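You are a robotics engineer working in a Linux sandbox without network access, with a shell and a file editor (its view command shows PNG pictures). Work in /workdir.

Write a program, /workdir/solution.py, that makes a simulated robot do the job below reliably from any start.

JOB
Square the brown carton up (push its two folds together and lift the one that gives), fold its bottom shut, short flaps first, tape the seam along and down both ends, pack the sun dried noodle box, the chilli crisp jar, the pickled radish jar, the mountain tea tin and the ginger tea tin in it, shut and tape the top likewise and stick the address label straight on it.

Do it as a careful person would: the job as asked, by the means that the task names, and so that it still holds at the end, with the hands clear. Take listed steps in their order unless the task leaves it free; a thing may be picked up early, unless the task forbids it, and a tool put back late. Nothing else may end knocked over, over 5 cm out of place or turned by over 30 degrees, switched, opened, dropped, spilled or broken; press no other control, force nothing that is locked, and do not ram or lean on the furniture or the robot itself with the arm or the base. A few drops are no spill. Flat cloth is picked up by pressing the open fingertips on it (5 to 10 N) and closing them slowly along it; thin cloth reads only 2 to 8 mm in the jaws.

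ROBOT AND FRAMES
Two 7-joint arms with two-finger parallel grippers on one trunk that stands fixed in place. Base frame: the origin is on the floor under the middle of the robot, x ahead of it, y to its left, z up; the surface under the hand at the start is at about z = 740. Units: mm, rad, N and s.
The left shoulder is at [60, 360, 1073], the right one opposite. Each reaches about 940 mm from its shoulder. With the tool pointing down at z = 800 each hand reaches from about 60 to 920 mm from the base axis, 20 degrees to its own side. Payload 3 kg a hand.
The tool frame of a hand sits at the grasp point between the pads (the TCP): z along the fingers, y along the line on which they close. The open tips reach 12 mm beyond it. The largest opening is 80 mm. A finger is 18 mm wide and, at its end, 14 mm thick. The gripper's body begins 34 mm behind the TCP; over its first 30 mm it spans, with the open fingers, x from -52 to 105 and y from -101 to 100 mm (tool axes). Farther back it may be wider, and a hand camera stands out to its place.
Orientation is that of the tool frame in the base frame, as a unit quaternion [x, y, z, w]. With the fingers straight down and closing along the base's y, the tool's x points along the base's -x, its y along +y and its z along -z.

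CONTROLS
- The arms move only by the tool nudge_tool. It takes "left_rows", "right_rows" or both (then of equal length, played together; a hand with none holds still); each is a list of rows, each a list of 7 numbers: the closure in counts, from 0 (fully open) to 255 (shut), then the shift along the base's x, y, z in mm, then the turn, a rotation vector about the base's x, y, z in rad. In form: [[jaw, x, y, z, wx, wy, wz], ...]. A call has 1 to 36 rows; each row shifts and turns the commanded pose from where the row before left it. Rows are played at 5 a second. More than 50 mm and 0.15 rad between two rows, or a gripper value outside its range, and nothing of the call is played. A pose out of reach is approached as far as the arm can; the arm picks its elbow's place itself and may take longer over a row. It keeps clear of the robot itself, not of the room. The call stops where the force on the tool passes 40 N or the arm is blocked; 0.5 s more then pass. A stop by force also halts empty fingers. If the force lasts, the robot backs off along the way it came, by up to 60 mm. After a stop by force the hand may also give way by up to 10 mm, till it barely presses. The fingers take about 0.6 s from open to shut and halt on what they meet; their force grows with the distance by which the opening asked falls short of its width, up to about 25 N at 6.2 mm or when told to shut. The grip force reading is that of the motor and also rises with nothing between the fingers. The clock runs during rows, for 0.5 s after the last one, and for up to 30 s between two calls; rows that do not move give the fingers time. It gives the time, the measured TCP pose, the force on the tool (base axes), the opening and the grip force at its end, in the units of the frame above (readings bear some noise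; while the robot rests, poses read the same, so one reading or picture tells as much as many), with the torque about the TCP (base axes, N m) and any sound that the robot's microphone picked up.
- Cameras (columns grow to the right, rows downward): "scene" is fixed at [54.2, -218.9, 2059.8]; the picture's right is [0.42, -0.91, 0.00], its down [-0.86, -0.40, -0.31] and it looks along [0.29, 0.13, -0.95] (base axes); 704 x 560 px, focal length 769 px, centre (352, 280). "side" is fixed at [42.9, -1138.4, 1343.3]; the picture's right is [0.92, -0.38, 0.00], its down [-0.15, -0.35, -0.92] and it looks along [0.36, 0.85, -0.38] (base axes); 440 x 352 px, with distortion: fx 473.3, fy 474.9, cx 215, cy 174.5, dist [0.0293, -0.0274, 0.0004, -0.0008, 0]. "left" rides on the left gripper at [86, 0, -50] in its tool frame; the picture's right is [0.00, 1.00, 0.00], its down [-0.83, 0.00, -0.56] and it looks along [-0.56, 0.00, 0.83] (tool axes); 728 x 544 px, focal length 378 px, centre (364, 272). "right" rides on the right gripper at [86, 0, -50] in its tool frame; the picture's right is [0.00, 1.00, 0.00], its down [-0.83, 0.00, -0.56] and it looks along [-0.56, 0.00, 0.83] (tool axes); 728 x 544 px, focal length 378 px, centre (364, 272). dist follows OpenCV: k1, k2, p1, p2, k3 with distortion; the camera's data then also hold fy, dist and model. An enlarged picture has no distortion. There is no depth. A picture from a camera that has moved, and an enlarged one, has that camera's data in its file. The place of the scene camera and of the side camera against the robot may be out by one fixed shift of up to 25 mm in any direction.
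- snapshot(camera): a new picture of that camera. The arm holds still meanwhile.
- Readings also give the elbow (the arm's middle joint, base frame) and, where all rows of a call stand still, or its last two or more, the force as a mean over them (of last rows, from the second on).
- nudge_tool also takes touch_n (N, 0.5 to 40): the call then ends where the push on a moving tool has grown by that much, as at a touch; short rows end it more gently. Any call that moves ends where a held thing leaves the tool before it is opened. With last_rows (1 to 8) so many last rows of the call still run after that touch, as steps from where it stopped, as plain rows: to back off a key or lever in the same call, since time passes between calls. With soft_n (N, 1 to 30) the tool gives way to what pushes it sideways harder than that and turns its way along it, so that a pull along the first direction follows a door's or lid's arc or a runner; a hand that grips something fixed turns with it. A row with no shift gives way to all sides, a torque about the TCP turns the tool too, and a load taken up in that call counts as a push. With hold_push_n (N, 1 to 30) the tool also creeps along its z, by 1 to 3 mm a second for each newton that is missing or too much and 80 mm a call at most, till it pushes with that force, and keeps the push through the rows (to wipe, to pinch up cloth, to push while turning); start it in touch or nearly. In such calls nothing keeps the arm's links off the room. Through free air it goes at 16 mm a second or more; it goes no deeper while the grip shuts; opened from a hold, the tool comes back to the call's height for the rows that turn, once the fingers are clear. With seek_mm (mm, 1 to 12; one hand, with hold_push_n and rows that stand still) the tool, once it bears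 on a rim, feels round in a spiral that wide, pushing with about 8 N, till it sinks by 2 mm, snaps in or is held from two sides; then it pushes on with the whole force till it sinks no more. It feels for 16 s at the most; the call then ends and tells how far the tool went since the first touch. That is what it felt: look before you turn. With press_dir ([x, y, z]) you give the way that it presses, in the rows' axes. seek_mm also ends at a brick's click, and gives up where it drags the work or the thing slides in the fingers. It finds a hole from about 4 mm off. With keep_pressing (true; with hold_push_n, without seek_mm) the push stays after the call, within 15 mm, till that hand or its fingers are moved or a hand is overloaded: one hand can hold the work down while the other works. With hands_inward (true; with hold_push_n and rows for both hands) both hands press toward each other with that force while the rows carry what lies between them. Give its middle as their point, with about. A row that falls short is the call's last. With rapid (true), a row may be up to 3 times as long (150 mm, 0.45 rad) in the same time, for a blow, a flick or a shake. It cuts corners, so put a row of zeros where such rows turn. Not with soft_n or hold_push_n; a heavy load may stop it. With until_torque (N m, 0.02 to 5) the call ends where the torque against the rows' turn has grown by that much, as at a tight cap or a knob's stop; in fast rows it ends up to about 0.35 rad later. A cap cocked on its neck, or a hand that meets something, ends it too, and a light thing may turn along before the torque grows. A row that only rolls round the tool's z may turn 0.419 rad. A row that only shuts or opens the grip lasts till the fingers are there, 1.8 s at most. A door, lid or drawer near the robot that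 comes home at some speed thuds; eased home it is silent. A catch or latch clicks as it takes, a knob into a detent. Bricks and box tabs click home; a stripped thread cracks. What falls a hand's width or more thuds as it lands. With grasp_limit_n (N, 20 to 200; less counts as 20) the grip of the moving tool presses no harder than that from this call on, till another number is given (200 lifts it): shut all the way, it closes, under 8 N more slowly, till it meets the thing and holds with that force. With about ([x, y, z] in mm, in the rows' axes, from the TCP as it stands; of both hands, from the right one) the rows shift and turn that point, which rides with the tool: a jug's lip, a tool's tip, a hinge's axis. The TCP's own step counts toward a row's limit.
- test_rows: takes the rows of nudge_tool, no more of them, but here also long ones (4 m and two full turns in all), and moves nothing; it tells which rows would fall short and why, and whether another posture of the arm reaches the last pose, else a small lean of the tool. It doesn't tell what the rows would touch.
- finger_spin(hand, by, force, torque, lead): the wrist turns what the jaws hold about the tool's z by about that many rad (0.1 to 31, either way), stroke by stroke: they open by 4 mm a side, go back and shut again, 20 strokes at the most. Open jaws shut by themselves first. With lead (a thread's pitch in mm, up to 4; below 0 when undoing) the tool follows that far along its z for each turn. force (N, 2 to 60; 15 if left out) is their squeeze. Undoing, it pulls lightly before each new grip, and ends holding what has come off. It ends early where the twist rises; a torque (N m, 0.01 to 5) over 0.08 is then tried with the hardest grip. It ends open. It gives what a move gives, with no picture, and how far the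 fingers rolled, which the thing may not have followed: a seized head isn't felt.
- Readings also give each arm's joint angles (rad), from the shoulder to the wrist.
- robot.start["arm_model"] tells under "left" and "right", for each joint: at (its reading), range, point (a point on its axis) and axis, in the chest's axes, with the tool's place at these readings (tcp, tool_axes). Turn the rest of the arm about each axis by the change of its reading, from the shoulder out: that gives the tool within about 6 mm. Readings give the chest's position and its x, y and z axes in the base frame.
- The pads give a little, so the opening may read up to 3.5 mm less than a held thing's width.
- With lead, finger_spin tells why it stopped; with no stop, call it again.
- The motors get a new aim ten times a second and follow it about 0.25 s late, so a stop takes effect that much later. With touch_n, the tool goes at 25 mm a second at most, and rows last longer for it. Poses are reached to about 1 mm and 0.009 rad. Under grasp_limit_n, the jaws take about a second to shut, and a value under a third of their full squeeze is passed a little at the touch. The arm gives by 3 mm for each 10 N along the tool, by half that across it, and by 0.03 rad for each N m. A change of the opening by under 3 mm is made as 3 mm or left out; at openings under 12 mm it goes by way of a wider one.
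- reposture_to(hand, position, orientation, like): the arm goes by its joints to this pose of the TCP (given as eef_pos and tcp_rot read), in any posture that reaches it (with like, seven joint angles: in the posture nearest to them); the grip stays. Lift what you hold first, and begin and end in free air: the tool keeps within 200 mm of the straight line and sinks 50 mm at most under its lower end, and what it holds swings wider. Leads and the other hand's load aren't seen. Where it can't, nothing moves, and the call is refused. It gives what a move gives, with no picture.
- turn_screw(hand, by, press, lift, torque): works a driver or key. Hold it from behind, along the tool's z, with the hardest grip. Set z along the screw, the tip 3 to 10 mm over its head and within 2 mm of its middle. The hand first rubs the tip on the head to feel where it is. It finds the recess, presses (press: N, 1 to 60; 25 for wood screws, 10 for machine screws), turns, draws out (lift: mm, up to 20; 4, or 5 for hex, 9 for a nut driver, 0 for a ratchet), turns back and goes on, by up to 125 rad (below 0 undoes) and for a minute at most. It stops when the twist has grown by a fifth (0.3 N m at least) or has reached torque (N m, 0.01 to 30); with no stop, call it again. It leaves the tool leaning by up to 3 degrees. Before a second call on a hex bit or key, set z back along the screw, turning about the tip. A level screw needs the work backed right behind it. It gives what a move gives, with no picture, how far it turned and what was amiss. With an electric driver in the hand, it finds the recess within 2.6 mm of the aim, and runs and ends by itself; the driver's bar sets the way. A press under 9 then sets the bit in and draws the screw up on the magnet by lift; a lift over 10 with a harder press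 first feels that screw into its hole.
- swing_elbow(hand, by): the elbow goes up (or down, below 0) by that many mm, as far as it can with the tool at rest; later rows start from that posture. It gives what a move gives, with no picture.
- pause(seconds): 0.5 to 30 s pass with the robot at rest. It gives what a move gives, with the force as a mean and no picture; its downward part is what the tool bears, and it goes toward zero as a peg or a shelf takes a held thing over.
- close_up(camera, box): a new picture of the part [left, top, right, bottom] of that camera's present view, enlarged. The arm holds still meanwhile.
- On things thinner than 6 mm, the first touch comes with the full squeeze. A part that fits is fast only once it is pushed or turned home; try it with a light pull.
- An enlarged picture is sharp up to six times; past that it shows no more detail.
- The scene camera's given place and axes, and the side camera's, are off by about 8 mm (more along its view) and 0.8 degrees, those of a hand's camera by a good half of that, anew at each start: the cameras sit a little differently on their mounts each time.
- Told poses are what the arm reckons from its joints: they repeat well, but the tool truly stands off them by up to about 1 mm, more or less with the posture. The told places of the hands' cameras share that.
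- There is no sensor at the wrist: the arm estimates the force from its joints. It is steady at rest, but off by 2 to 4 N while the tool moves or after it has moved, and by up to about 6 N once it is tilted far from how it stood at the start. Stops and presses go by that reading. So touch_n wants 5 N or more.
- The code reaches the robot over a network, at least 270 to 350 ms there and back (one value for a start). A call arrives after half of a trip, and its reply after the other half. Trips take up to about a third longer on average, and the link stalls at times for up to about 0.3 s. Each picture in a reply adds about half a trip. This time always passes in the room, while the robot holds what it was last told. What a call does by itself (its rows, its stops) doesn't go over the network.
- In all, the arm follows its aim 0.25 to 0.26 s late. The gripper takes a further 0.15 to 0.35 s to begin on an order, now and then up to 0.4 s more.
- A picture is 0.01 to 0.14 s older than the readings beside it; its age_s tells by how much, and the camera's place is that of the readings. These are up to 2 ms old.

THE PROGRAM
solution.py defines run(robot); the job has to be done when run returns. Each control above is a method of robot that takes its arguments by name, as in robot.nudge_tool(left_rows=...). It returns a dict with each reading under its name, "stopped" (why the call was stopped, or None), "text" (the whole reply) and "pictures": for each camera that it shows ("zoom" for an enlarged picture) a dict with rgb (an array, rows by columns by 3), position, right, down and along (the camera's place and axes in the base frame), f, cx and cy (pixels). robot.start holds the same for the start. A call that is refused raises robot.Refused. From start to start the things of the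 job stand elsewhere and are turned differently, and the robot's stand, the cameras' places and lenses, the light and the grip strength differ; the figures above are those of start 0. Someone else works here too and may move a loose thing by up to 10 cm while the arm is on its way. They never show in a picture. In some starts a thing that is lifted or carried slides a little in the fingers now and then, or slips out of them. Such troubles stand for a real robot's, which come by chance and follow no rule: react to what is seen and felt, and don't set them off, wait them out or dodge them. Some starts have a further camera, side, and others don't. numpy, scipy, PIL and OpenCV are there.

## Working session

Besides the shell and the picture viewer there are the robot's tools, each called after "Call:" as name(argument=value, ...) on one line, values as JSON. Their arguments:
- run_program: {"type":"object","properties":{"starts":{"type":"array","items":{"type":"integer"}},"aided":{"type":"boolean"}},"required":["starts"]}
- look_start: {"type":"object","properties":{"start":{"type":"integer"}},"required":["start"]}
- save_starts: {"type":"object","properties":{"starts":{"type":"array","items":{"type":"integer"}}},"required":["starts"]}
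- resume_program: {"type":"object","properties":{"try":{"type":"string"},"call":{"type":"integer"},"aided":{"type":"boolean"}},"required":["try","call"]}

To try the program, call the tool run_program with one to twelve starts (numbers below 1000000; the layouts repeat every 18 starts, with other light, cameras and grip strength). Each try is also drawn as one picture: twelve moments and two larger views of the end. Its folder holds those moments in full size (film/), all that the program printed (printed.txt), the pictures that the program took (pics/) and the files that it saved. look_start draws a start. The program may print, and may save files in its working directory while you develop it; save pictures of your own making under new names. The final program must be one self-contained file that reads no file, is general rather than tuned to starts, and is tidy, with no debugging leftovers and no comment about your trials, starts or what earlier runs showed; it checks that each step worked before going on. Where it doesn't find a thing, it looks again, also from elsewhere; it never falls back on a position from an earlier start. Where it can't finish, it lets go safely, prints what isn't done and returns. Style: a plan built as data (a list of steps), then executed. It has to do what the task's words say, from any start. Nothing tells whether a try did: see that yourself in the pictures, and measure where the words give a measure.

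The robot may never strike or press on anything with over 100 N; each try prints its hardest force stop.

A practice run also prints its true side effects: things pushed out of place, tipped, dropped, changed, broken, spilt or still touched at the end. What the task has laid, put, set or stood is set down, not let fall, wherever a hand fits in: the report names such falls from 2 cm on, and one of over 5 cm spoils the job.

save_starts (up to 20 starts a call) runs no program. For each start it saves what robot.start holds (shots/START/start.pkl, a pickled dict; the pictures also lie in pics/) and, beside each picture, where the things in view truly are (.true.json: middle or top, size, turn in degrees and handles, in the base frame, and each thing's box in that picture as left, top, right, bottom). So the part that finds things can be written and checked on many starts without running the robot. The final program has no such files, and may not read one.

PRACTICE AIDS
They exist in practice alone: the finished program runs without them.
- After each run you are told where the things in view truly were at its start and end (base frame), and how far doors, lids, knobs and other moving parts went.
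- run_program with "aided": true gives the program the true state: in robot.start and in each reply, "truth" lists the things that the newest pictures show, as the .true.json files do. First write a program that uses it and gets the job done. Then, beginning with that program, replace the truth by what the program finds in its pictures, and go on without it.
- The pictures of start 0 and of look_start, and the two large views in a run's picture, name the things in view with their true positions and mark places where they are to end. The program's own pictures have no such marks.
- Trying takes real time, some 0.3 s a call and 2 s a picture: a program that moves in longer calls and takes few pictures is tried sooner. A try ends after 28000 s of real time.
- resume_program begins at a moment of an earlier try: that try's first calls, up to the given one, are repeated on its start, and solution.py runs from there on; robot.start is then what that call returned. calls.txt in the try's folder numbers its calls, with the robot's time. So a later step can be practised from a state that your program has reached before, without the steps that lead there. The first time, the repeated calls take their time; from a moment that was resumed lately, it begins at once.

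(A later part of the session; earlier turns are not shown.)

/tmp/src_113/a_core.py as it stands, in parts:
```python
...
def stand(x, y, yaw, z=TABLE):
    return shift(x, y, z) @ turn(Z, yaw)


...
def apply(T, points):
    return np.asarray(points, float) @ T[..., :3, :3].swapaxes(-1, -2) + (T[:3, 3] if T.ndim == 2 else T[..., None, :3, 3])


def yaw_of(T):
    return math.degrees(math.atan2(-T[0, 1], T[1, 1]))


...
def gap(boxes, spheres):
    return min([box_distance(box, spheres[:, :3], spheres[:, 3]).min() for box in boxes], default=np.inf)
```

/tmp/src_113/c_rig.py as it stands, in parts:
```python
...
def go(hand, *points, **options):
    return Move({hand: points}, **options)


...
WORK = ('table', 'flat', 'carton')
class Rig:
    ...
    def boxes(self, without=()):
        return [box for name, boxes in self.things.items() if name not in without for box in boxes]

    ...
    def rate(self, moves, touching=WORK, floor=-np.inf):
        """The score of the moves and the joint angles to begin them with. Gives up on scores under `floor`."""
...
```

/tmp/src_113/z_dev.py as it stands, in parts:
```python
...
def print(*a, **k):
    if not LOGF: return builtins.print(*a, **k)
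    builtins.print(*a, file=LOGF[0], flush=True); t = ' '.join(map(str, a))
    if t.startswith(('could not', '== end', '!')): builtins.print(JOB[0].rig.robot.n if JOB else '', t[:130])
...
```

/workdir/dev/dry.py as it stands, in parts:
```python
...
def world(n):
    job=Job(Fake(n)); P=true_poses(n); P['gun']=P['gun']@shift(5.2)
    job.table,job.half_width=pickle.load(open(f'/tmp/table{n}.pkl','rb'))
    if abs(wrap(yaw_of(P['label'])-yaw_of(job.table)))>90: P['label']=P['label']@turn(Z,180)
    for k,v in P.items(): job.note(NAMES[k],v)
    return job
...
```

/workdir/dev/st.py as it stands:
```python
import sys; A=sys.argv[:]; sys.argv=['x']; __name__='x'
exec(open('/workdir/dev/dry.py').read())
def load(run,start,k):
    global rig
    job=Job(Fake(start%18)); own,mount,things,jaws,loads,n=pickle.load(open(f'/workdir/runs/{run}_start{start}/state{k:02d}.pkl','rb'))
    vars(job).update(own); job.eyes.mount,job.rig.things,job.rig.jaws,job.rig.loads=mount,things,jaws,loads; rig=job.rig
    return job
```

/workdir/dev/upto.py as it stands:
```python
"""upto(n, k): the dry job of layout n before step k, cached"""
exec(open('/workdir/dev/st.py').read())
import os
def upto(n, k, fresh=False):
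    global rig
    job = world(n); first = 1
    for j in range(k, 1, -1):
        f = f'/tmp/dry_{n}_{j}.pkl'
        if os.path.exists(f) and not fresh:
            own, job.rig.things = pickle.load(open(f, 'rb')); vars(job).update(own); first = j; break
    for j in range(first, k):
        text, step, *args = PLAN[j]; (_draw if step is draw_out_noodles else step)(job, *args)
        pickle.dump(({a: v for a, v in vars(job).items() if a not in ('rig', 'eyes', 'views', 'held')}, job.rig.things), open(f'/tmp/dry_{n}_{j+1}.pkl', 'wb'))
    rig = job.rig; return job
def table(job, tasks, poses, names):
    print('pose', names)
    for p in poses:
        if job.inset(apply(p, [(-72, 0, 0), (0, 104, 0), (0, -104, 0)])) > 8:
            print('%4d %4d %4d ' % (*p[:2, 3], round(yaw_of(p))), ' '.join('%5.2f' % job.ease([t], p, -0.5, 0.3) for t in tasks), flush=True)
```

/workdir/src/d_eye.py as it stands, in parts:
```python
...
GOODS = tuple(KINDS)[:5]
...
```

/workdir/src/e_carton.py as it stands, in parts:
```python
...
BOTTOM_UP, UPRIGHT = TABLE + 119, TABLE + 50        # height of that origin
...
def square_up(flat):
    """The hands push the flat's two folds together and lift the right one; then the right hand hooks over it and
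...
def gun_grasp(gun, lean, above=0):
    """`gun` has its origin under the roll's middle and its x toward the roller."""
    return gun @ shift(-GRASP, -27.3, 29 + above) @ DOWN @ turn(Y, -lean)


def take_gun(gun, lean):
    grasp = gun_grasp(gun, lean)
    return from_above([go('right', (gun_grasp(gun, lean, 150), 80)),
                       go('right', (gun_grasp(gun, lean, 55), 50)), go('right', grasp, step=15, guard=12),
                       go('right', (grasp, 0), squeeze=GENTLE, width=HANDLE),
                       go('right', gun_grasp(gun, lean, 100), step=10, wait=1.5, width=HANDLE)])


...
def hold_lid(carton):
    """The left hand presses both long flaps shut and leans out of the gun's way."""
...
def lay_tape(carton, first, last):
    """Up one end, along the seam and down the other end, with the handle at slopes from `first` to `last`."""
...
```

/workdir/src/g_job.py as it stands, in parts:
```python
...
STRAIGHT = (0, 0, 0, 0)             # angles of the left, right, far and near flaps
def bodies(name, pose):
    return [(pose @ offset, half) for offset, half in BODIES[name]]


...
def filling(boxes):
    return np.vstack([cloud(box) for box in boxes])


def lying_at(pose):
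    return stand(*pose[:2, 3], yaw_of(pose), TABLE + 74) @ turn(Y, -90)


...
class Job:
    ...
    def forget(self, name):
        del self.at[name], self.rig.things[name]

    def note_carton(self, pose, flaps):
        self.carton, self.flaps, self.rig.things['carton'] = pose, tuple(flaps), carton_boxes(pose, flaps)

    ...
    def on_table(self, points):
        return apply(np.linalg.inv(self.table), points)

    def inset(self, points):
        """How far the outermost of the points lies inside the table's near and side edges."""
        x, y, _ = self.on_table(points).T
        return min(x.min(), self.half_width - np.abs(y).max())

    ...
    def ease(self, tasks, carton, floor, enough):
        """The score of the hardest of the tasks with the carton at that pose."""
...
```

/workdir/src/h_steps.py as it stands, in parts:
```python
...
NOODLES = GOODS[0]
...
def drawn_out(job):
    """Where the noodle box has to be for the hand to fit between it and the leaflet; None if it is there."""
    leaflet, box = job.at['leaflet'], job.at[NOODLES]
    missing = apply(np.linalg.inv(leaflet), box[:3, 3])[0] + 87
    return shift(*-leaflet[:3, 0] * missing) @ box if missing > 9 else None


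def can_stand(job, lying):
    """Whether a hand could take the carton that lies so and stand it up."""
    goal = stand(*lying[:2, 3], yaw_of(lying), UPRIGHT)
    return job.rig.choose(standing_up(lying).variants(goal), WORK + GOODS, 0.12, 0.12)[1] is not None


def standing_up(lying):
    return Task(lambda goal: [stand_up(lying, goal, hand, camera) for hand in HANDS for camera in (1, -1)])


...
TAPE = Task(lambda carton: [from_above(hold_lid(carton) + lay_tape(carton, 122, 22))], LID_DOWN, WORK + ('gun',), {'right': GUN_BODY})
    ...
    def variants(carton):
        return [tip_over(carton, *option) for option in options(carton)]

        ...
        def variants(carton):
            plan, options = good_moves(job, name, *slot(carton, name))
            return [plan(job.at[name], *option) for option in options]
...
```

View /workdir/pics/lay.png

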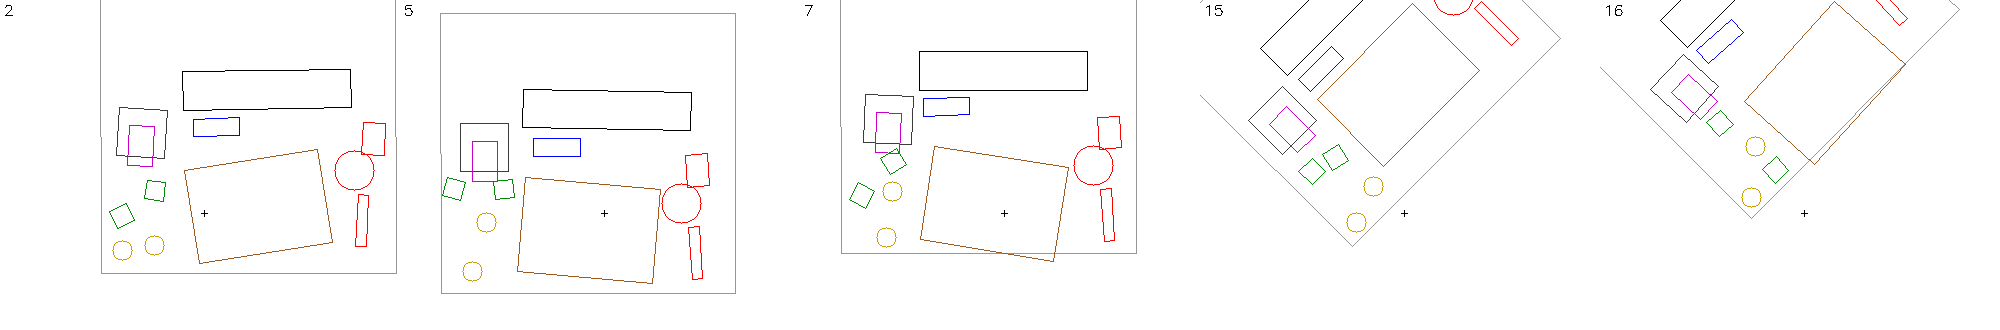

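```bash
cd /workdir && cat > /tmp/t1.py <<'E'
exec(open('/workdir/dev/upto.py').read())
for n in map(int,A[1:]):
    job=world(n); rig=job.rig; print('layout',n,job.table[:2,3],yaw_of(job.table),{k:(job.on_table(v[:3,3])[:2].round().tolist()) for k,v in job.at.items() if k in('gun','label','leaflet','flat',NOODLES)})
    noodles=drawn_out(job); fixed = job.rig.boxes(WORK + GOODS) + ([] if noodles is None else bodies(NOODLES, noodles))
    for yaw in ((10,0,-10,-20) if n<15 else (0,-15,-30,-45)):
        print('yaw',yaw,'   y:',list(range(-40,200,30)))
        for x in range(70,230,30):
            row=[]
            for y in range(-40,200,30):
                p=job.table@stand(x,y,yaw,0)
                if gap(fixed, filling(bodies('flat', p)))<5: row.append('  gap '); continue
                row.append('%5.2f%s'%(rig.rate(square_up(p),WORK+GOODS,-0.3)[0],' ' if can_stand(job,lying_at(p)) else '*'))
            print('  x %3d'%x,''.join(row))
E
export OMP_NUM_THREADS=1; (python3 /tmp/t1.py 2 5 7 > /tmp/o1 2>&1 & python3 /tmp/t1.py 15 16 > /tmp/o2 2>&1; wait; cat /tmp/o1 /tmp/o2)
```

```text
layout 2 [ 260.4 -270.1] 0.10424315471659278 {'flat': [167.0, -25.0], 'gun': [263.0, -265.0], 'leaflet': [411.0, -48.0], 'noodle box': [366.0, 79.0], 'label': [318.0, 268.0]}
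yaw 10    y: [-40, -10, 20, 50, 80, 110, 140, 170]
  x  70 -0.01*-0.52*-1.09*-1.16*-0.38*-0.42*-0.38*-0.01*
  x 100  0.06* 0.09* 0.10* 0.10* 0.10* 0.10* 0.10* 0.09*
  x 130 -0.21* 0.16* 0.15* 0.14* 0.14* 0.11* 0.11* 0.10*
  x 160 -0.31*-0.10* 0.18* 0.21* 0.20* 0.16*  gap   gap 
  x 190 -0.33*  gap   gap   gap   gap   gap   gap   gap 
  x 220   gap   gap   gap   gap   gap   gap   gap   gap 
yaw 0    y: [-40, -10, 20, 50, 80, 110, 140, 170]
  x  70 -1.08*-2.67*-3.10*-2.26*-3.78*-3.02*-0.62*-1.72 
  x 100  0.05* 0.03* 0.00*-0.89*-0.26*-0.40*-0.41 -0.40 
  x 130 -0.10* 0.12* 0.12* 0.10* 0.09* 0.09* 0.09  0.09 
  x 160 -0.33* 0.06* 0.15* 0.10* 0.09* 0.11* 0.14  0.14 
  x 190   gap   gap   gap   gap   gap   gap   gap   gap 
  x 220   gap   gap   gap   gap   gap   gap   gap   gap 
yaw -10    y: [-40, -10, 20, 50, 80, 110, 140, 170]
  x  70 -4.52*-1.84*-3.37*-5.03*-5.93*-5.91 -4.98 -3.23 
  x 100 -1.48*-2.14*-2.88*-2.07*-1.20*-1.13 -2.32 -0.70 
  x 130  0.06* 0.03*-0.25*-0.30*-1.08 -0.39 -0.43 -0.61 
  x 160   gap   gap   gap   gap   gap   gap   gap   gap 
  x 190   gap   gap   gap   gap   gap   gap   gap   gap 
  x 220   gap   gap   gap   gap   gap   gap   gap   gap 
yaw -20    y: [-40, -10, 20, 50, 80, 110, 140, 170]
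  x  70 -4.97*-8.56*-11.89*-21.48*-20.54 -14.95 -12.77 -9.61 
  x 100 -4.83*-2.35*-4.28*-5.74 -6.35 -6.01 -4.76 -2.74 
  x 130   gap   gap   gap -1.20 -1.00   gap   gap   gap 
  x 160   gap   gap   gap   gap   gap   gap   gap   gap 
  x 190   gap   gap   gap   gap   gap   gap   gap   gap 
  x 220   gap   gap   gap   gap   gap   gap   gap   gap 
layout 5 [ 210.  -119.6] 0.043386081814216194 {'flat': [157.0, -2.0], 'gun': [230.0, -233.0], 'leaflet': [410.0, -46.0], 'noodle box': [365.0, 78.0], 'label': [331.0, 258.0]}
yaw 10    y: [-40, -10, 20, 50, 80, 110, 140, 170]
  x  70   gap -1.90*-0.79*-0.78 -0.93 -4.95 -9.52 -13.27 
  x 100   gap -0.46*-0.33*-0.64 -0.63 -0.81 -3.67 -6.50 
  x 130   gap -0.32*-0.15* 0.08 -0.51 -0.53 -0.55 -1.55 
  x 160   gap -0.38*-0.24*-0.23  0.08  0.03 -0.50   gap 
  x 190   gap   gap   gap   gap   gap   gap   gap   gap 
  x 220   gap   gap   gap   gap   gap   gap   gap   gap 
yaw 0    y: [-40, -10, 20, 50, 80, 110, 140, 170]
  x  70   gap -9.66*-7.53 -0.62 -0.64 -0.64 -2.56 -4.70*
  x 100   gap -2.48*-1.01 -0.71 -0.43 -0.54 -0.55 -0.63*
  x 130   gap   gap -0.29 -0.41 -0.41 -0.41 -0.48 -0.25*
  x 160   gap   gap -0.04  0.04 -0.18 -0.20 -0.13 -0.09 
  x 190   gap   gap   gap   gap   gap   gap   gap   gap 
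  x 220   gap   gap   gap   gap   gap   gap   gap   gap 
yaw -10    y: [-40, -10, 20, 50, 80, 110, 140, 170]
  x  70   gap   gap -17.49 -11.95 -0.48 -0.44 -0.55*-0.61*
  x 100   gap -10.14 -7.77 -4.82 -1.44 -0.67 -0.40*-0.49*
  x 130   gap   gap -1.24 -0.76 -0.67 -0.57 -0.55*-0.52*
  x 160   gap   gap -0.67   gap   gap   gap   gap   gap 
  x 190   gap   gap   gap   gap   gap   gap   gap   gap 
  x 220   gap   gap   gap   gap   gap   gap   gap   gap 
yaw -20    y: [-40, -10, 20, 50, 80, 110, 140, 170]
  x  70   gap -0.41 -38.83 -21.46 -12.08*-5.88*-0.92*-0.80*
  x 100 -53.87 -22.93 -15.88 -10.63 -5.83*-1.28*-0.71*-0.49*
  x 130   gap   gap -7.14 -3.98 -0.82 -0.82*-0.29*-0.63*
  x 160   gap   gap   gap   gap   gap   gap   gap   gap 
  x 190   gap   gap   gap   gap   gap   gap   gap   gap 
  x 220   gap   gap   gap   gap   gap   gap   gap   gap 
layout 7 [ 310.3 -121.2] 0.0883937887109909 {'flat': [124.0, -13.0], 'gun': [223.0, -262.0], 'leaflet': [408.0, -37.0], 'noodle box': [367.0, 106.0], 'label': [302.0, 252.0]}
yaw 10    y: [-40, -10, 20, 50, 80, 110, 140, 170]
  x  70 -0.06* 0.10* 0.10* 0.09  0.08  0.08 -0.40 -0.35 
  x 100 -0.30* 0.12* 0.10* 0.11  0.10  0.10  0.10  0.08 
  x 130 -0.33*-0.23*-0.01  0.12  0.11  0.11  0.14  0.14 
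  x 160 -0.42*-0.24*-0.24  0.17  0.18  0.18   gap   gap 
  x 190 -0.71*  gap   gap   gap   gap   gap   gap   gap 
  x 220   gap   gap   gap   gap   gap   gap   gap   gap 
yaw 0    y: [-40, -10, 20, 50, 80, 110, 140, 170]
  x  70  0.04* 0.05  0.07  0.08  0.01 -0.10 -0.12 -0.00 
  x 100   gap  0.12  0.13  0.12  0.06  0.00  0.07  0.03 
  x 130   gap -0.06  0.19  0.19  0.13  0.07  0.08  0.12 
  x 160   gap -0.09   gap   gap   gap   gap   gap   gap 
  x 190   gap   gap   gap   gap   gap   gap   gap   gap 
  x 220   gap   gap   gap   gap   gap   gap   gap   gap 
yaw -10    y: [-40, -10, 20, 50, 80, 110, 140, 170]
  x  70 -0.44 -0.43 -0.33 -0.32 -0.37 -0.38 -0.38*-0.15*
  x 100   gap  0.03 -0.38 -0.34 -0.08 -0.11 -0.10 -0.14*
  x 130   gap  0.04  0.02   gap   gap   gap   gap   gap 
  x 160   gap   gap   gap   gap   gap   gap   gap   gap 
  x 190   gap   gap   gap   gap   gap   gap   gap   gap 
  x 220   gap   gap   gap   gap   gap   gap   gap   gap 
yaw -20    y: [-40, -10, 20, 50, 80, 110, 140, 170]
  x  70 -1.57 -0.71 -0.72 -0.59 -0.65 -0.34*-0.70*-0.71*
  x 100 -0.52 -0.60 -0.28 -0.67   gap -0.40 -0.25*-0.42*
  x 130   gap   gap   gap -0.47   gap   gap   gap   gap 
  x 160   gap   gap   gap   gap   gap   gap   gap   gap 
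  x 190   gap   gap   gap   gap   gap   gap   gap   gap 
  x 220   gap   gap   gap   gap   gap   gap   gap   gap 
layout 15 [ 587.5 -289.5] 45.08199727998386 {'flat': [204.0, 0.0], 'gun': [269.0, -255.0], 'leaflet': [416.0, -30.0], 'noodle box': [369.0, 109.0], 'label': [313.0, 268.0]}
yaw 0    y: [-40, -10, 20, 50, 80, 110, 140, 170]
  x  70  0.10* 0.23* 0.43* 0.46* 0.47* 0.31* 0.33  0.20 
  x 100  0.06* 0.20* 0.44* 0.49* 0.50* 0.36  0.20  0.13 
  x 130   gap  0.20* 0.50* 0.47* 0.47* 0.48  0.26  0.13 
  x 160   gap -1.12* 0.30* 0.00*-0.00 -0.00  0.00  0.16 
  x 190   gap   gap   gap   gap   gap   gap   gap   gap 
  x 220   gap   gap   gap   gap   gap   gap   gap   gap 
yaw -15    y: [-40, -10, 20, 50, 80, 110, 140, 170]
  x  70  0.34* 0.58* 0.57* 0.53* 0.41* 0.44  0.39  0.19*
  x 100  0.34* 0.59* 0.58* 0.51* 0.36* 0.36  0.36  0.28 
  x 130  0.12* 0.37* 0.45* 0.10*  gap   gap   gap   gap 
  x 160   gap   gap   gap   gap   gap   gap   gap   gap 
  x 190   gap   gap   gap   gap   gap   gap   gap   gap 
  x 220   gap   gap   gap   gap   gap   gap   gap   gap 
yaw -30    y: [-40, -10, 20, 50, 80, 110, 140, 170]
  x  70  0.59* 0.58* 0.58* 0.55* 0.48* 0.20  0.19  0.19 
  x 100  0.25*-0.09*-0.09*-0.09* 0.02*-0.42   gap   gap 
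  x 130   gap   gap   gap   gap   gap   gap   gap   gap 
  x 160   gap   gap   gap   gap   gap   gap   gap   gap 
  x 190   gap   gap   gap   gap   gap   gap   gap   gap 
  x 220   gap   gap   gap   gap   gap   gap   gap   gap 
yaw -45    y: [-40, -10, 20, 50, 80, 110, 140, 170]
  x  70  0.47*-0.16*-0.29*-0.57*-0.57*-0.46*-0.07 -0.43 
  x 100  0.41*-0.25*  gap   gap   gap   gap -0.64   gap 
  x 130  0.33*-0.25*  gap   gap   gap   gap   gap   gap 
  x 160  0.17*  gap   gap   gap   gap   gap   gap   gap 
  x 190   gap   gap   gap   gap   gap   gap   gap   gap 
  x 220   gap   gap   gap   gap   gap   gap   gap   gap 
layout 16 [ 658.7 -288.2] 45.13604962865824 {'flat': [109.0, -0.0], 'gun': [274.0, -231.0], 'leaflet': [415.0, -32.0], 'noodle box': [368.0, 111.0], 'label': [316.0, 254.0]}
yaw 0    y: [-40, -10, 20, 50, 80, 110, 140, 170]
  x  70 -5.12*-2.93* 0.18* 0.44* 0.46* 0.46* 0.51* 0.36 
  x 100 -6.75*-3.95*-2.85* 0.15* 0.42* 0.43* 0.45  0.46 
  x 130   gap -7.18*-5.41*-2.48*-0.08* 0.40* 0.38  0.42 
  x 160   gap   gap -7.65*-4.73*-21.93*-0.57* 0.06  0.36 
  x 190   gap   gap   gap   gap   gap   gap   gap   gap 
  x 220   gap   gap   gap   gap   gap   gap   gap   gap 
yaw -15    y: [-40, -10, 20, 50, 80, 110, 140, 170]
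  x  70   gap  0.27* 0.57* 0.59* 0.58* 0.52* 0.39  0.32 
  x 100 -2.48* 0.08* 0.46* 0.50* 0.44* 0.42* 0.40* 0.31 
  x 130 -4.18*-2.48* 0.12*-0.15*  gap   gap   gap   gap 
  x 160   gap   gap   gap   gap   gap   gap   gap   gap 
  x 190   gap   gap   gap   gap   gap   gap   gap   gap 
  x 220   gap   gap   gap   gap   gap   gap   gap   gap 
yaw -30    y: [-40, -10, 20, 50, 80, 110, 140, 170]
  x  70   gap  0.56* 0.60* 0.60* 0.40* 0.27* 0.25* 0.25 
  x 100   gap -0.01*-0.04* 0.09*-0.06*  gap   gap   gap 
  x 130   gap   gap   gap   gap   gap   gap   gap   gap 
  x 160   gap   gap   gap   gap   gap   gap   gap   gap 
  x 190   gap   gap   gap   gap   gap   gap   gap   gap 
  x 220   gap   gap   gap   gap   gap   gap   gap   gap 
yaw -45    y: [-40, -10, 20, 50, 80, 110, 140, 170]
  x  70 -3.74*-0.68*-0.55*-0.57*-0.57*-0.27*-0.30*-0.37 
  x 100 -4.36*-0.59*  gap   gap   gap -0.76*  gap   gap 
  x 130   gap   gap   gap   gap   gap   gap   gap   gap 
  x 160   gap   gap   gap   gap   gap   gap   gap   gap 
  x 190   gap   gap   gap   gap   gap   gap   gap   gap 
  x 220   gap   gap   gap   gap   gap   gap   gap   gap 
```

```bash
cd /workdir && cat > /tmp/t2.py <<'E'
exec(open('/workdir/dev/upto.py').read())
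for n,x,y,yaw in [(2,160,20,0),(2,160,50,10),(15,130,20,0),(15,100,20,-15),(16,100,50,-15)]:
    job=world(n); rig=job.rig; p=job.table@stand(x,y,yaw,0); L=lying_at(p); goal=stand(*L[:2,3],yaw_of(L),UPRIGHT)
    for g in GOODS: job.forget(g)
    job.forget('flat'); job.note_carton(L,STRAIGHT)
    print('==',n,p[:2,3],yaw_of(p))
    for mv in standing_up(L).variants(goal): why(mv)
E
python3 /tmp/t2.py 2>&1 | cut -c1-250
```

```text
== 2 [ 420.3 -249.8] 0.10424315471659278
left [-0.83, -0.83, -0.83, -0.84, -0.84, -0.89] err 0 at 20/21 [ 492.3 -249.7 1090. ] limit j4 0.87 at 20 j4min 0.97 j6 0.80 {'trunk': (23, 10)}
left [-0.83, -0.83, -0.83, -0.84] err 0 at 20/21 [ 492.3 -249.7 1090. ] limit j7 0.02 at 20 j4min 0.97 j6 0.82 {'trunk': (23, 10)}
right [-26.85] err 158 at 20/21 [ 492.3 -249.7 1090. ] limit j6 0.00 at 0 j4min 1.69 j6 0.07 {'trunk': (-33, 10)}
right [-26.85] err 158 at 20/21 [ 492.3 -249.7 1090. ] limit j4 0.00 at 3 j4min 1.69 j6 0.08 {'trunk': (4, 10)}
== 2 [ 420.3 -219.8] 10.104243154716592
left [-0.98, -0.99, -0.99, -1.0, -1.0, -1.03] err 0 at 11/21 [ 446.7 -215.1  963. ] limit j2 1.01 at 17 j4min 1.26 j6 0.85 {'trunk': (19, 5)}
left [-0.99, -0.99, -0.99, -1.0, -1.0] err 0 at 11/21 [ 446.7 -215.1  963. ] limit j7 0.15 at 20 j4min 1.26 j6 0.88 {'trunk': (19, 5)}
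right [-27.4] err 161 at 20/21 [ 491.2 -207.2 1090. ] limit j4 0.00 at 2 j4min 1.64 j6 0.05 {'trunk': (-20, 5)}
right [-27.4] err 161 at 20/21 [ 491.2 -207.2 1090. ] limit j4 0.00 at 2 j4min 1.64 j6 0.05 {'trunk': (36, 5)}
== 15 [ 665.1 -183.3] 45.08199727998386
left [-6.65] err 69 at 1/21 [ 573.3 -275.4 1090. ] limit j4 0.00 at 14 j4min 0.10 j6 1.20 {}
left [-6.89] err 66 at 0/21 [ 573.3 -275.4 1090. ] limit j4 0.03 at 14 j4min 0.13 j6 1.19 {}
right [0.39, 0.31, 0.23, 0.0, -0.07] err 0 at 3/21 [ 573.3 -275.4  954. ] limit j4 0.51 at 0 j4min 1.35 j6 0.34 {}
right [0.06, -0.1] err 0 at 11/21 [ 684.  -164.3  963. ] limit j6 0.18 at 6 j4min 1.38 j6 0.04 {}
== 15 [ 643.9 -204.6] 30.081997279983856
left [-7.38] err 72 at 20/21 [ 706.2 -168.5 1090. ] limit j4 0.17 at 14 j4min 0.28 j6 1.22 {}
left [-7.49] err 73 at 20/21 [ 706.2 -168.5 1090. ] limit j4 0.17 at 14 j4min 0.27 j6 1.24 {}
right [0.04, -0.01] err 1 at 4/21 [ 531.4 -269.7  886. ] limit j4 0.35 at 2 j4min 1.46 j6 0.39 {'trunk': (35, 207)}
right [0.09] err 0 at 11/21 [ 667.1 -191.1  963. ] limit j5 0.21 at 4 j4min 1.45 j6 0.14 {}
== 16 [ 693.8 -182. ] 30.136049628658238
left [-9.3] err 94 at 20/21 [ 756.  -145.9 1090. ] limit j4 0.01 at 19 j4min 0.12 j6 1.23 {}
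left [-10.18] err 103 at 20/21 [ 756.  -145.9 1090. ] limit j7 0.08 at 20 j4min 0.28 j6 1.19 {}
right [0.07] err 0 at 11/21 [ 717.  -168.6  963. ] limit j5 0.38 at 4 j4min 1.13 j6 0.02 {}
right [-0.08] err 0 at 11/21 [ 717.  -168.6  963. ] limit j1 0.06 at 20 j4min 1.10 j6 0.14 {}
```

```bash
cd /workdir && cat > /tmp/t3.py <<'E'
exec(open('/workdir/dev/upto.py').read())
n=int(A[1]); job=world(n); rig=job.rig
for g in GOODS+('flat',): job.forget(g)
print('gun',job.at['gun'][:2,3],[(l,round(rig.rate(take_gun(job.at['gun'],l),('table','gun'))[0],2)) for l in (-16,-8,0,8,16,24,32)])
for h in (BOTTOM_UP,UPRIGHT):
  best=[]
  for yaw in (-60,-45,-30,-15,0,15,30,45,60,75,90):
    row=[]
    for x in range(440,800,45):
      for y in range(-270,100,45):
        p=stand(x,y,yaw,h)
        if job.inset(apply(p, [(-72, 0, 0), (72,0,0),(0, 104, 0), (0, -104, 0)])) > 8:
            s=job.ease([TAPE],p,0,0.4)
            if s>0: row.append('%d,%d:%.2f'%(x,y,s))
    print(n,h,yaw,' '.join(row),flush=True)
E
export OMP_NUM_THREADS=1; time (python3 /tmp/t3.py 15 > /tmp/o1 2>&1 & python3 /tmp/t3.py 16 > /tmp/o2 2>&1; wait; cat /tmp/o1 /tmp/o2)
```

```text
gun [ 957.8 -278.6] [(-16, np.float64(-14.43)), (-8, np.float64(-11.9)), (0, np.float64(-9.74)), (8, np.float64(-7.15)), (16, np.float64(-5.0)), (24, np.float64(-2.93)), (32, np.float64(-1.13))]
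15 859.0 -60 
15 859.0 -45 
15 859.0 -30 
15 859.0 -15 
15 859.0 0 
15 859.0 15 
15 859.0 30 
15 859.0 45 
15 859.0 60 
15 859.0 75 
15 859.0 90 
15 790.0 -60 
15 790.0 -45 
15 790.0 -30 
15 790.0 -15 
15 790.0 0 
15 790.0 15 
15 790.0 30 
15 790.0 45 
15 790.0 60 
15 790.0 75 
15 790.0 90 
gun [1015.5 -256.6] [(-16, np.float64(-20.39)), (-8, np.float64(-17.59)), (0, np.float64(-15.21)), (8, np.float64(-12.82)), (16, np.float64(-10.43)), (24, np.float64(-8.15)), (32, np.float64(-6.38))]
16 859.0 -60 
16 859.0 -45 
16 859.0 -30 
16 859.0 -15 
16 859.0 0 
16 859.0 15 
16 859.0 30 
16 859.0 45 
16 859.0 60 
16 859.0 75 
16 859.0 90 
16 790.0 -60 
16 790.0 -45 
16 790.0 -30 
16 790.0 -15 
16 790.0 0 
16 790.0 15 
16 790.0 30 
16 790.0 45 
16 790.0 60 
16 790.0 75 
16 790.0 90 
real	0m36.112s
user	1m3.026s
sys	0m0.132s
```

```bash
cd /workdir && cat > /tmp/t3.py <<'E'
exec(open('/workdir/dev/upto.py').read())
n=int(A[1]); job=world(n); rig=job.rig
for g in GOODS+('flat',): job.forget(g)
G=job.at['gun']
for top in (0,60,110,200):
    print('gun top',top,[(l,float(round(rig.rate([go('right',gun_grasp(G,l,top),gun_grasp(G,l))],('table','gun'))[0],2))) for l in (0,8,16,24,32,40)])
def only(moves,h): return [m for m in moves if h in m.ways]
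RIGHT=TAPE._replace(variants=lambda c:[only(lay_tape(c,122,22),'right')])
LEFT=TAPE._replace(variants=lambda c:[only(hold_lid(c)+lay_tape(c,122,22),'left')])
for h in (BOTTOM_UP,UPRIGHT):
  for yaw in range(-180,180,15):
    row=[]
    for x in range(440,860,50):
      for y in range(-320,100,50):
        p=stand(x,y,yaw,h)
        if job.inset(apply(p, [(-72, 0, 0), (72,0,0),(0, 104, 0), (0, -104, 0)])) > 8:
            s=job.ease([RIGHT],p,0,0.4)
            if s>0: row.append('%d,%d:%.2f/%.2f'%(x,y,s,job.ease([LEFT],p,-1,0.4)))
    if row: print(n,h,yaw,' '.join(row),flush=True)
E
export OMP_NUM_THREADS=1; time (python3 /tmp/t3.py 15 > /tmp/o1 2>&1 & python3 /tmp/t3.py 16 > /tmp/o2 2>&1; wait; cat /tmp/o1 /tmp/o2 | cut -c1-330)
```

```text
gun top 0 [(0, -6.54), (8, -4.73), (16, -3.3), (24, -1.86), (32, -0.37), (40, 0.2)]
gun top 60 [(0, -6.51), (8, -4.55), (16, -2.86), (24, -1.52), (32, -0.35), (40, 0.2)]
gun top 110 [(0, -6.87), (8, -4.72), (16, -2.88), (24, -1.53), (32, -0.39), (40, 0.2)]
gun top 200 [(0, -7.18), (8, -4.9), (16, -2.91), (24, -1.5), (32, -0.37), (40, 0.2)]
15 859.0 -180 740,-320:0.03/-1.00 740,-270:0.10/-1.00 740,-220:0.00/-1.00 790,-320:0.07/-1.00 790,-270:0.09/-1.00 790,-220:0.13/-1.00 790,-170:0.04/-1.00 840,-320:0.14/-1.00 840,-270:0.05/-1.00
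15 859.0 -165 640,-220:0.02/-1.00 640,-170:0.08/-1.00 640,-120:0.18/-1.00 640,-70:0.09/-1.00 690,-220:0.03/-1.00 690,-170:0.07/-1.00 690,-120:0.15/-1.00 690,-70:0.17/-1.00 740,-220:0.13/-1.00 740,-170:0.09/-1.00 740,-120:0.03/-1.00 740,-70:0.18/-1.00 790,-220:0.05/-1.00 790,-170:0.18/-1.00 790,-120:0.13/-1.00 840,-270:0.02/-1.00
15 859.0 -150 640,-120:0.06/-1.00 640,-70:0.12/-1.00 690,-70:0.11/-1.00 790,-70:0.01/-1.00
15 859.0 -105 640,-120:0.08/-1.00
15 859.0 165 540,-70:0.08/-1.00 590,-70:0.08/-1.00
15 790.0 -180 740,-320:0.03/-1.00 790,-320:0.04/-1.00 790,-270:0.07/-1.00 840,-320:0.04/-1.00 840,-270:0.05/-1.00
15 790.0 -165 590,-170:0.02/-1.00 640,-220:0.03/-1.00 640,-170:0.06/-1.00 640,-120:0.03/-1.00 690,-220:0.05/-1.00
15 790.0 -150 490,-70:0.05/0.32 540,-120:0.01/-1.00 540,-70:0.03/-1.00 540,-20:0.02/0.20 590,-70:0.02/-1.00 690,-120:0.04/-1.00
15 790.0 -135 540,-20:0.02/0.40 590,-20:0.01/0.06
gun top 0 [(0, -11.82), (8, -10.01), (16, -8.3), (24, -6.97), (32, -5.71), (40, -4.83)]
gun top 60 [(0, -11.92), (8, -10.04), (16, -8.3), (24, -6.76), (32, -5.53), (40, -4.54)]
gun top 110 [(0, -12.51), (8, -10.6), (16, -8.59), (24, -6.87), (32, -5.54), (40, -4.75)]
gun top 200 [(0, -13.3), (8, -11.13), (16, -9.1), (24, -7.22), (32, -5.68), (40, -4.59)]
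16 859.0 -180 740,-220:0.00/-1.00 790,-270:0.09/-1.00 790,-220:0.13/-1.00 790,-170:0.04/-1.00 840,-320:0.14/-1.00 840,-270:0.05/-1.00 840,-220:0.12/-1.00 840,-170:0.10/-1.00
16 859.0 -165 640,-170:0.08/-1.00 640,-120:0.18/-1.00 640,-70:0.09/-1.00 690,-220:0.03/-1.00 690,-170:0.07/-1.00 690,-120:0.15/-1.00 690,-70:0.17/-1.00 740,-220:0.13/-1.00 740,-170:0.09/-1.00 740,-120:0.03/-1.00 740,-70:0.18/-1.00 790,-220:0.05/-1.00 790,-170:0.18/-1.00 790,-120:0.13/-1.00 790,-70:0.06/-1.00 840,-270:0.02/-1.00 
16 859.0 -150 640,-120:0.06/-1.00 640,-70:0.12/-1.00 640,-20:0.04/-1.00 690,-70:0.11/-1.00 790,-70:0.01/-1.00 840,-70:0.05/-1.00
16 859.0 -105 640,-120:0.08/-1.00
16 859.0 165 590,-70:0.09/-1.00
16 790.0 -180 790,-270:0.02/-1.00 840,-320:0.04/-1.00 840,-270:0.05/-1.00
16 790.0 -165 640,-170:0.06/-1.00 640,-120:0.03/-1.00 690,-220:0.05/-1.00 690,-170:0.03/-1.00 690,-120:0.04/-1.00 740,-220:0.01/-1.00 740,-170:0.04/-1.00 740,-120:0.06/-1.00
16 790.0 -150 590,-70:0.02/-1.00 590,-20:0.03/-1.00 640,-20:0.02/-1.00 690,-120:0.04/-1.00 690,-70:0.05/-1.00
16 790.0 -135 590,-20:0.01/0.24
16 790.0 165 590,-70:0.02/-1.00
real	0m48.393s
user	1m22.565s
sys	0m0.144s
```

```bash
cd /workdir && cat > /tmp/t4.py <<'E'
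exec(open('/workdir/dev/upto.py').read())
h=int(A[1]); job=world(15); rig=job.rig
for g in GOODS+('flat','gun','label','leaflet'): job.forget(g)
def only(moves,h): return [m for m in moves if h in m.ways]
RIGHT=TAPE._replace(variants=lambda c:[only(lay_tape(c,122,22),'right')])
ys=range(-250,151,50)
for yaw in (-90,-75,-60,-45,-30):
    print('h',h,'yaw',yaw,'y',list(ys))
    for x in range(400,660,40):
        row=[]
        for y in ys:
            p=stand(x,y,yaw,h); s=job.ease([RIGHT],p,-9,0.4)
            row.append('%5.2f'%s+('/%5.2f'%job.ease([TAPE],p,-9,0.4) if s>0 else '      '))
        print(x,' '.join(row),flush=True)
E
export OMP_NUM_THREADS=1; time (python3 /tmp/t4.py 859 > /tmp/o1 2>&1 & python3 /tmp/t4.py 790 > /tmp/o2 2>&1; wait; cat /tmp/o1 /tmp/o2 | cut -c1-330)
```

```text
h 859 yaw -90 y [-250, -200, -150, -100, -50, 0, 50, 100, 150]
400 -6.31       -9.00       -9.00       -9.00       -9.00       -9.00       -9.00       -9.00       -9.00      
440 -9.00       -9.00       -9.00       -9.00       -9.00       -9.00       -9.00       -9.00       -9.00      
480 -9.00       -9.00       -9.00       -9.00       -9.00       -4.41       -6.59       -8.79       -9.00      
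520 -9.00       -9.00       -9.00       -4.48       -5.94       -0.03       -1.85       -4.63       -9.00      
560 -9.00       -9.00       -7.52       -3.12       -0.40        0.05/ 0.05 -0.78       -8.90       -9.00      
600 -6.10       -9.00       -9.00       -2.72       -4.46       -9.00       -5.96       -8.91       -9.00      
640 -6.37       -6.62       -6.11       -6.77       -6.63       -8.33       -9.00       -9.00       -9.00      
h 859 yaw -75 y [-250, -200, -150, -100, -50, 0, 50, 100, 150]
400 -1.27       -2.38       -9.00       -9.00       -9.00       -8.82       -8.07       -0.65       -1.46      
440 -2.55       -1.93       -9.00       -9.00       -9.00       -4.39       -4.78       -0.02       -0.16      
480 -1.21       -2.62       -9.00       -9.00       -9.00       -2.15       -0.57       -1.73       -9.00      
520  0.02/ 0.02 -2.38       -7.95       -9.00       -9.00       -9.00       -4.28       -5.69       -7.93      
560 -2.97       -2.80       -3.51       -9.00       -4.99       -6.01       -7.37       -8.93       -9.00      
600 -6.65       -6.99       -7.14       -7.36       -7.95       -9.00       -9.00       -9.00       -9.00      
640 -9.00       -9.00       -9.00       -9.00       -9.00       -9.00       -9.00       -9.00       -9.00      
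h 859 yaw -60 y [-250, -200, -150, -100, -50, 0, 50, 100, 150]
400 -0.18       -0.27       -1.91       -2.49       -9.00       -9.00       -9.00       -9.00       -4.18      
440  0.21/ 0.21  0.08/ 0.08 -0.39       -2.53       -7.73       -9.00       -9.00       -9.00       -6.64      
480  0.28/ 0.28  0.17/ 0.17  0.07/ 0.07 -0.03       -3.15       -4.34       -5.51       -7.52       -9.00      
520 -2.31       -7.52       -3.00       -4.68       -5.40       -7.13       -8.22       -9.00       -9.00      
560 -5.77       -5.65       -6.56       -7.56       -8.56       -9.00       -9.00       -9.00       -9.00      
600 -9.00       -9.00       -9.00       -9.00       -9.00       -9.00       -9.00       -9.00       -9.00      
640 -9.00       -9.00       -9.00       -9.00       -9.00       -9.00       -9.00       -9.00       -9.00      
h 859 yaw -45 y [-250, -200, -150, -100, -50, 0, 50, 100, 150]
400  0.40/ 0.36  0.31/ 0.31  0.21/ 0.21  0.11/ 0.11  0.04/ 0.04 -0.01       -2.84       -5.45       -7.97      
440  0.40/ 0.36  0.40/ 0.36  0.31/ 0.31  0.21/ 0.21 -1.36       -3.73       -6.15       -8.19       -9.00      
480  0.19/ 0.09 -0.66       -2.38       -9.00       -4.81       -6.84       -8.82       -9.00       -9.00      
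520 -3.75       -4.29       -5.60       -7.12       -8.32       -9.00       -9.00       -9.00       -9.00      
560 -7.25       -7.85       -8.77       -9.00       -9.00       -9.00       -9.00       -9.00       -9.00      
600 -9.00       -9.00       -9.00       -9.00       -9.00       -9.00       -9.00       -9.00       -9.00      
640 -9.00       -9.00       -9.00       -9.00       -9.00       -9.00       -9.00       -9.00       -9.00      
h 859 yaw -30 y [-250, -200, -150, -100, -50, 0, 50, 100, 150]
400  0.40/ 0.35  0.40/ 0.30  0.40/ 0.30  0.40/ 0.26 -0.75       -3.01       -5.82       -8.71       -9.00      
440  0.40/ 0.09  0.40/ 0.09  0.18/ 0.08 -2.33       -4.07       -6.41       -9.00       -9.00       -9.00      
480 -0.00       -2.33       -9.00       -5.20       -7.05       -9.00       -9.00       -9.00       -9.00      
520 -3.84       -5.39       -6.75       -8.57       -9.00       -9.00       -9.00       -9.00       -9.00      
560 -7.66       -8.79       -9.00       -9.00       -9.00       -9.00       -9.00       -9.00       -9.00      
600 -9.00       -9.00       -9.00       -9.00       -9.00       -9.00       -9.00       -9.00       -9.00      
640 -9.00       -9.00       -9.00       -9.00       -9.00       -9.00       -9.00       -9.00       -9.00      
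h 790 yaw -90 y [-250, -200, -150, -100, -50, 0, 50, 100, 150]
400 -9.00       -9.00       -9.00       -9.00       -9.00       -8.67       -9.00       -9.00       -9.00      
440 -9.00       -9.00       -9.00       -7.09       -7.61       -3.16       -8.26       -9.00       -8.71      
480 -9.00       -9.00       -9.00       -3.57       -6.18       -2.94       -5.36       -7.72       -5.99      
520 -9.00       -9.00       -9.00       -2.80       -4.67       -0.02       -2.55       -1.39       -3.70      
560 -8.26       -9.00       -4.47       -1.93       -0.33        0.06/ 0.06 -1.12       -3.76       -9.00      
600 -3.77       -9.00       -9.00       -2.94       -4.02       -4.66       -9.00       -9.00       -9.00      
640 -6.92       -6.79       -6.74       -6.78       -7.41       -8.14       -9.00       -9.00       -9.00      
h 790 yaw -75 y [-250, -200, -150, -100, -50, 0, 50, 100, 150]
400 -2.41       -2.40       -9.00       -9.00       -9.00       -3.25       -4.78       -0.64       -2.10      
440 -0.89       -0.89       -9.00       -9.00       -9.00       -2.23       -3.17       -0.00       -1.49      
480 -0.51       -3.25       -9.00       -9.00       -9.00       -1.89       -0.73       -9.00       -9.00      
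520  0.07/ 0.07 -1.07       -4.82       -8.29       -6.44       -9.00       -4.05       -6.22       -7.99      
560 -4.27       -3.88       -3.80       -4.33       -5.81       -6.35       -7.07       -9.00       -9.00      
600 -6.89       -7.20       -6.96       -7.99       -8.86       -9.00       -9.00       -9.00       -9.00      
640 -9.00       -9.00       -9.00       -9.00       -9.00       -9.00       -9.00       -9.00       -9.00      
h 790 yaw -60 y [-250, -200, -150, -100, -50, 0, 50, 100, 150]
400 -0.89       -0.89       -0.89       -2.03       -9.00       -9.00       -9.00       -2.27       -4.14      
440 -0.47       -0.48       -0.48       -2.89       -5.54       -7.74       -9.00       -4.76       -7.17      
480  0.05/ 0.05  0.05/ 0.05  0.05/ 0.05 -0.12       -2.95       -3.09       -5.65       -8.21       -9.00      
520 -2.43       -2.72       -2.75       -4.28       -5.74       -7.30       -8.62       -9.00       -9.00      
560 -5.97       -6.20       -6.64       -7.79       -8.62       -9.00       -9.00       -9.00       -9.00      
600 -9.00       -9.00       -9.00       -9.00       -9.00       -9.00       -9.00       -9.00       -9.00      
640 -9.00       -9.00       -9.00       -9.00       -9.00       -9.00       -9.00       -9.00       -9.00      
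h 790 yaw -45 y [-250, -200, -150, -100, -50, 0, 50, 100, 150]
400  0.40/ 0.35 -0.15       -0.42       -0.42       -0.42       -9.00       -3.91       -5.84       -8.74      
440  0.40/ 0.36  0.40/ 0.36  0.33/ 0.33  0.15/ 0.16 -1.60       -3.95       -6.04       -8.77       -9.00      
480  0.15/ 0.07 -1.09       -9.00       -3.67       -5.43       -7.53       -9.00       -9.00       -9.00      
520 -3.78       -4.89       -5.73       -7.08       -8.36       -9.00       -9.00       -9.00       -9.00      
560 -7.33       -7.99       -8.84       -9.00       -9.00       -9.00       -9.00       -9.00       -9.00      
600 -9.00       -9.00       -9.00       -9.00       -9.00       -9.00       -9.00       -9.00       -9.00      
640 -9.00       -9.00       -9.00       -9.00       -9.00       -9.00       -9.00       -9.00       -9.00      
h 790 yaw -30 y [-250, -200, -150, -100, -50, 0, 50, 100, 150]
400  0.40/ 0.36  0.40/ 0.33  0.40/ 0.19  0.39/ 0.13 -0.84       -4.02       -6.52       -9.00       -9.00      
440  0.40/ 0.28  0.40/ 0.24  0.15/ 0.13 -2.21       -5.20       -6.97       -9.00       -9.00       -9.00      
480 -0.12       -2.10       -9.00       -5.41       -7.58       -9.00       -9.00       -9.00       -9.00      
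520 -3.95       -5.19       -7.14       -8.39       -9.00       -9.00       -9.00       -9.00       -9.00      
560 -7.63       -8.71       -9.00       -9.00       -9.00       -9.00       -9.00       -9.00       -9.00      
600 -9.00       -9.00       -9.00       -9.00       -9.00       -9.00       -9.00       -9.00       -9.00      
640 -9.00       -9.00       -9.00       -9.00       -9.00       -9.00       -9.00       -9.00       -9.00      
real	0m21.928s
user	0m39.951s
sys	0m0.719s
```

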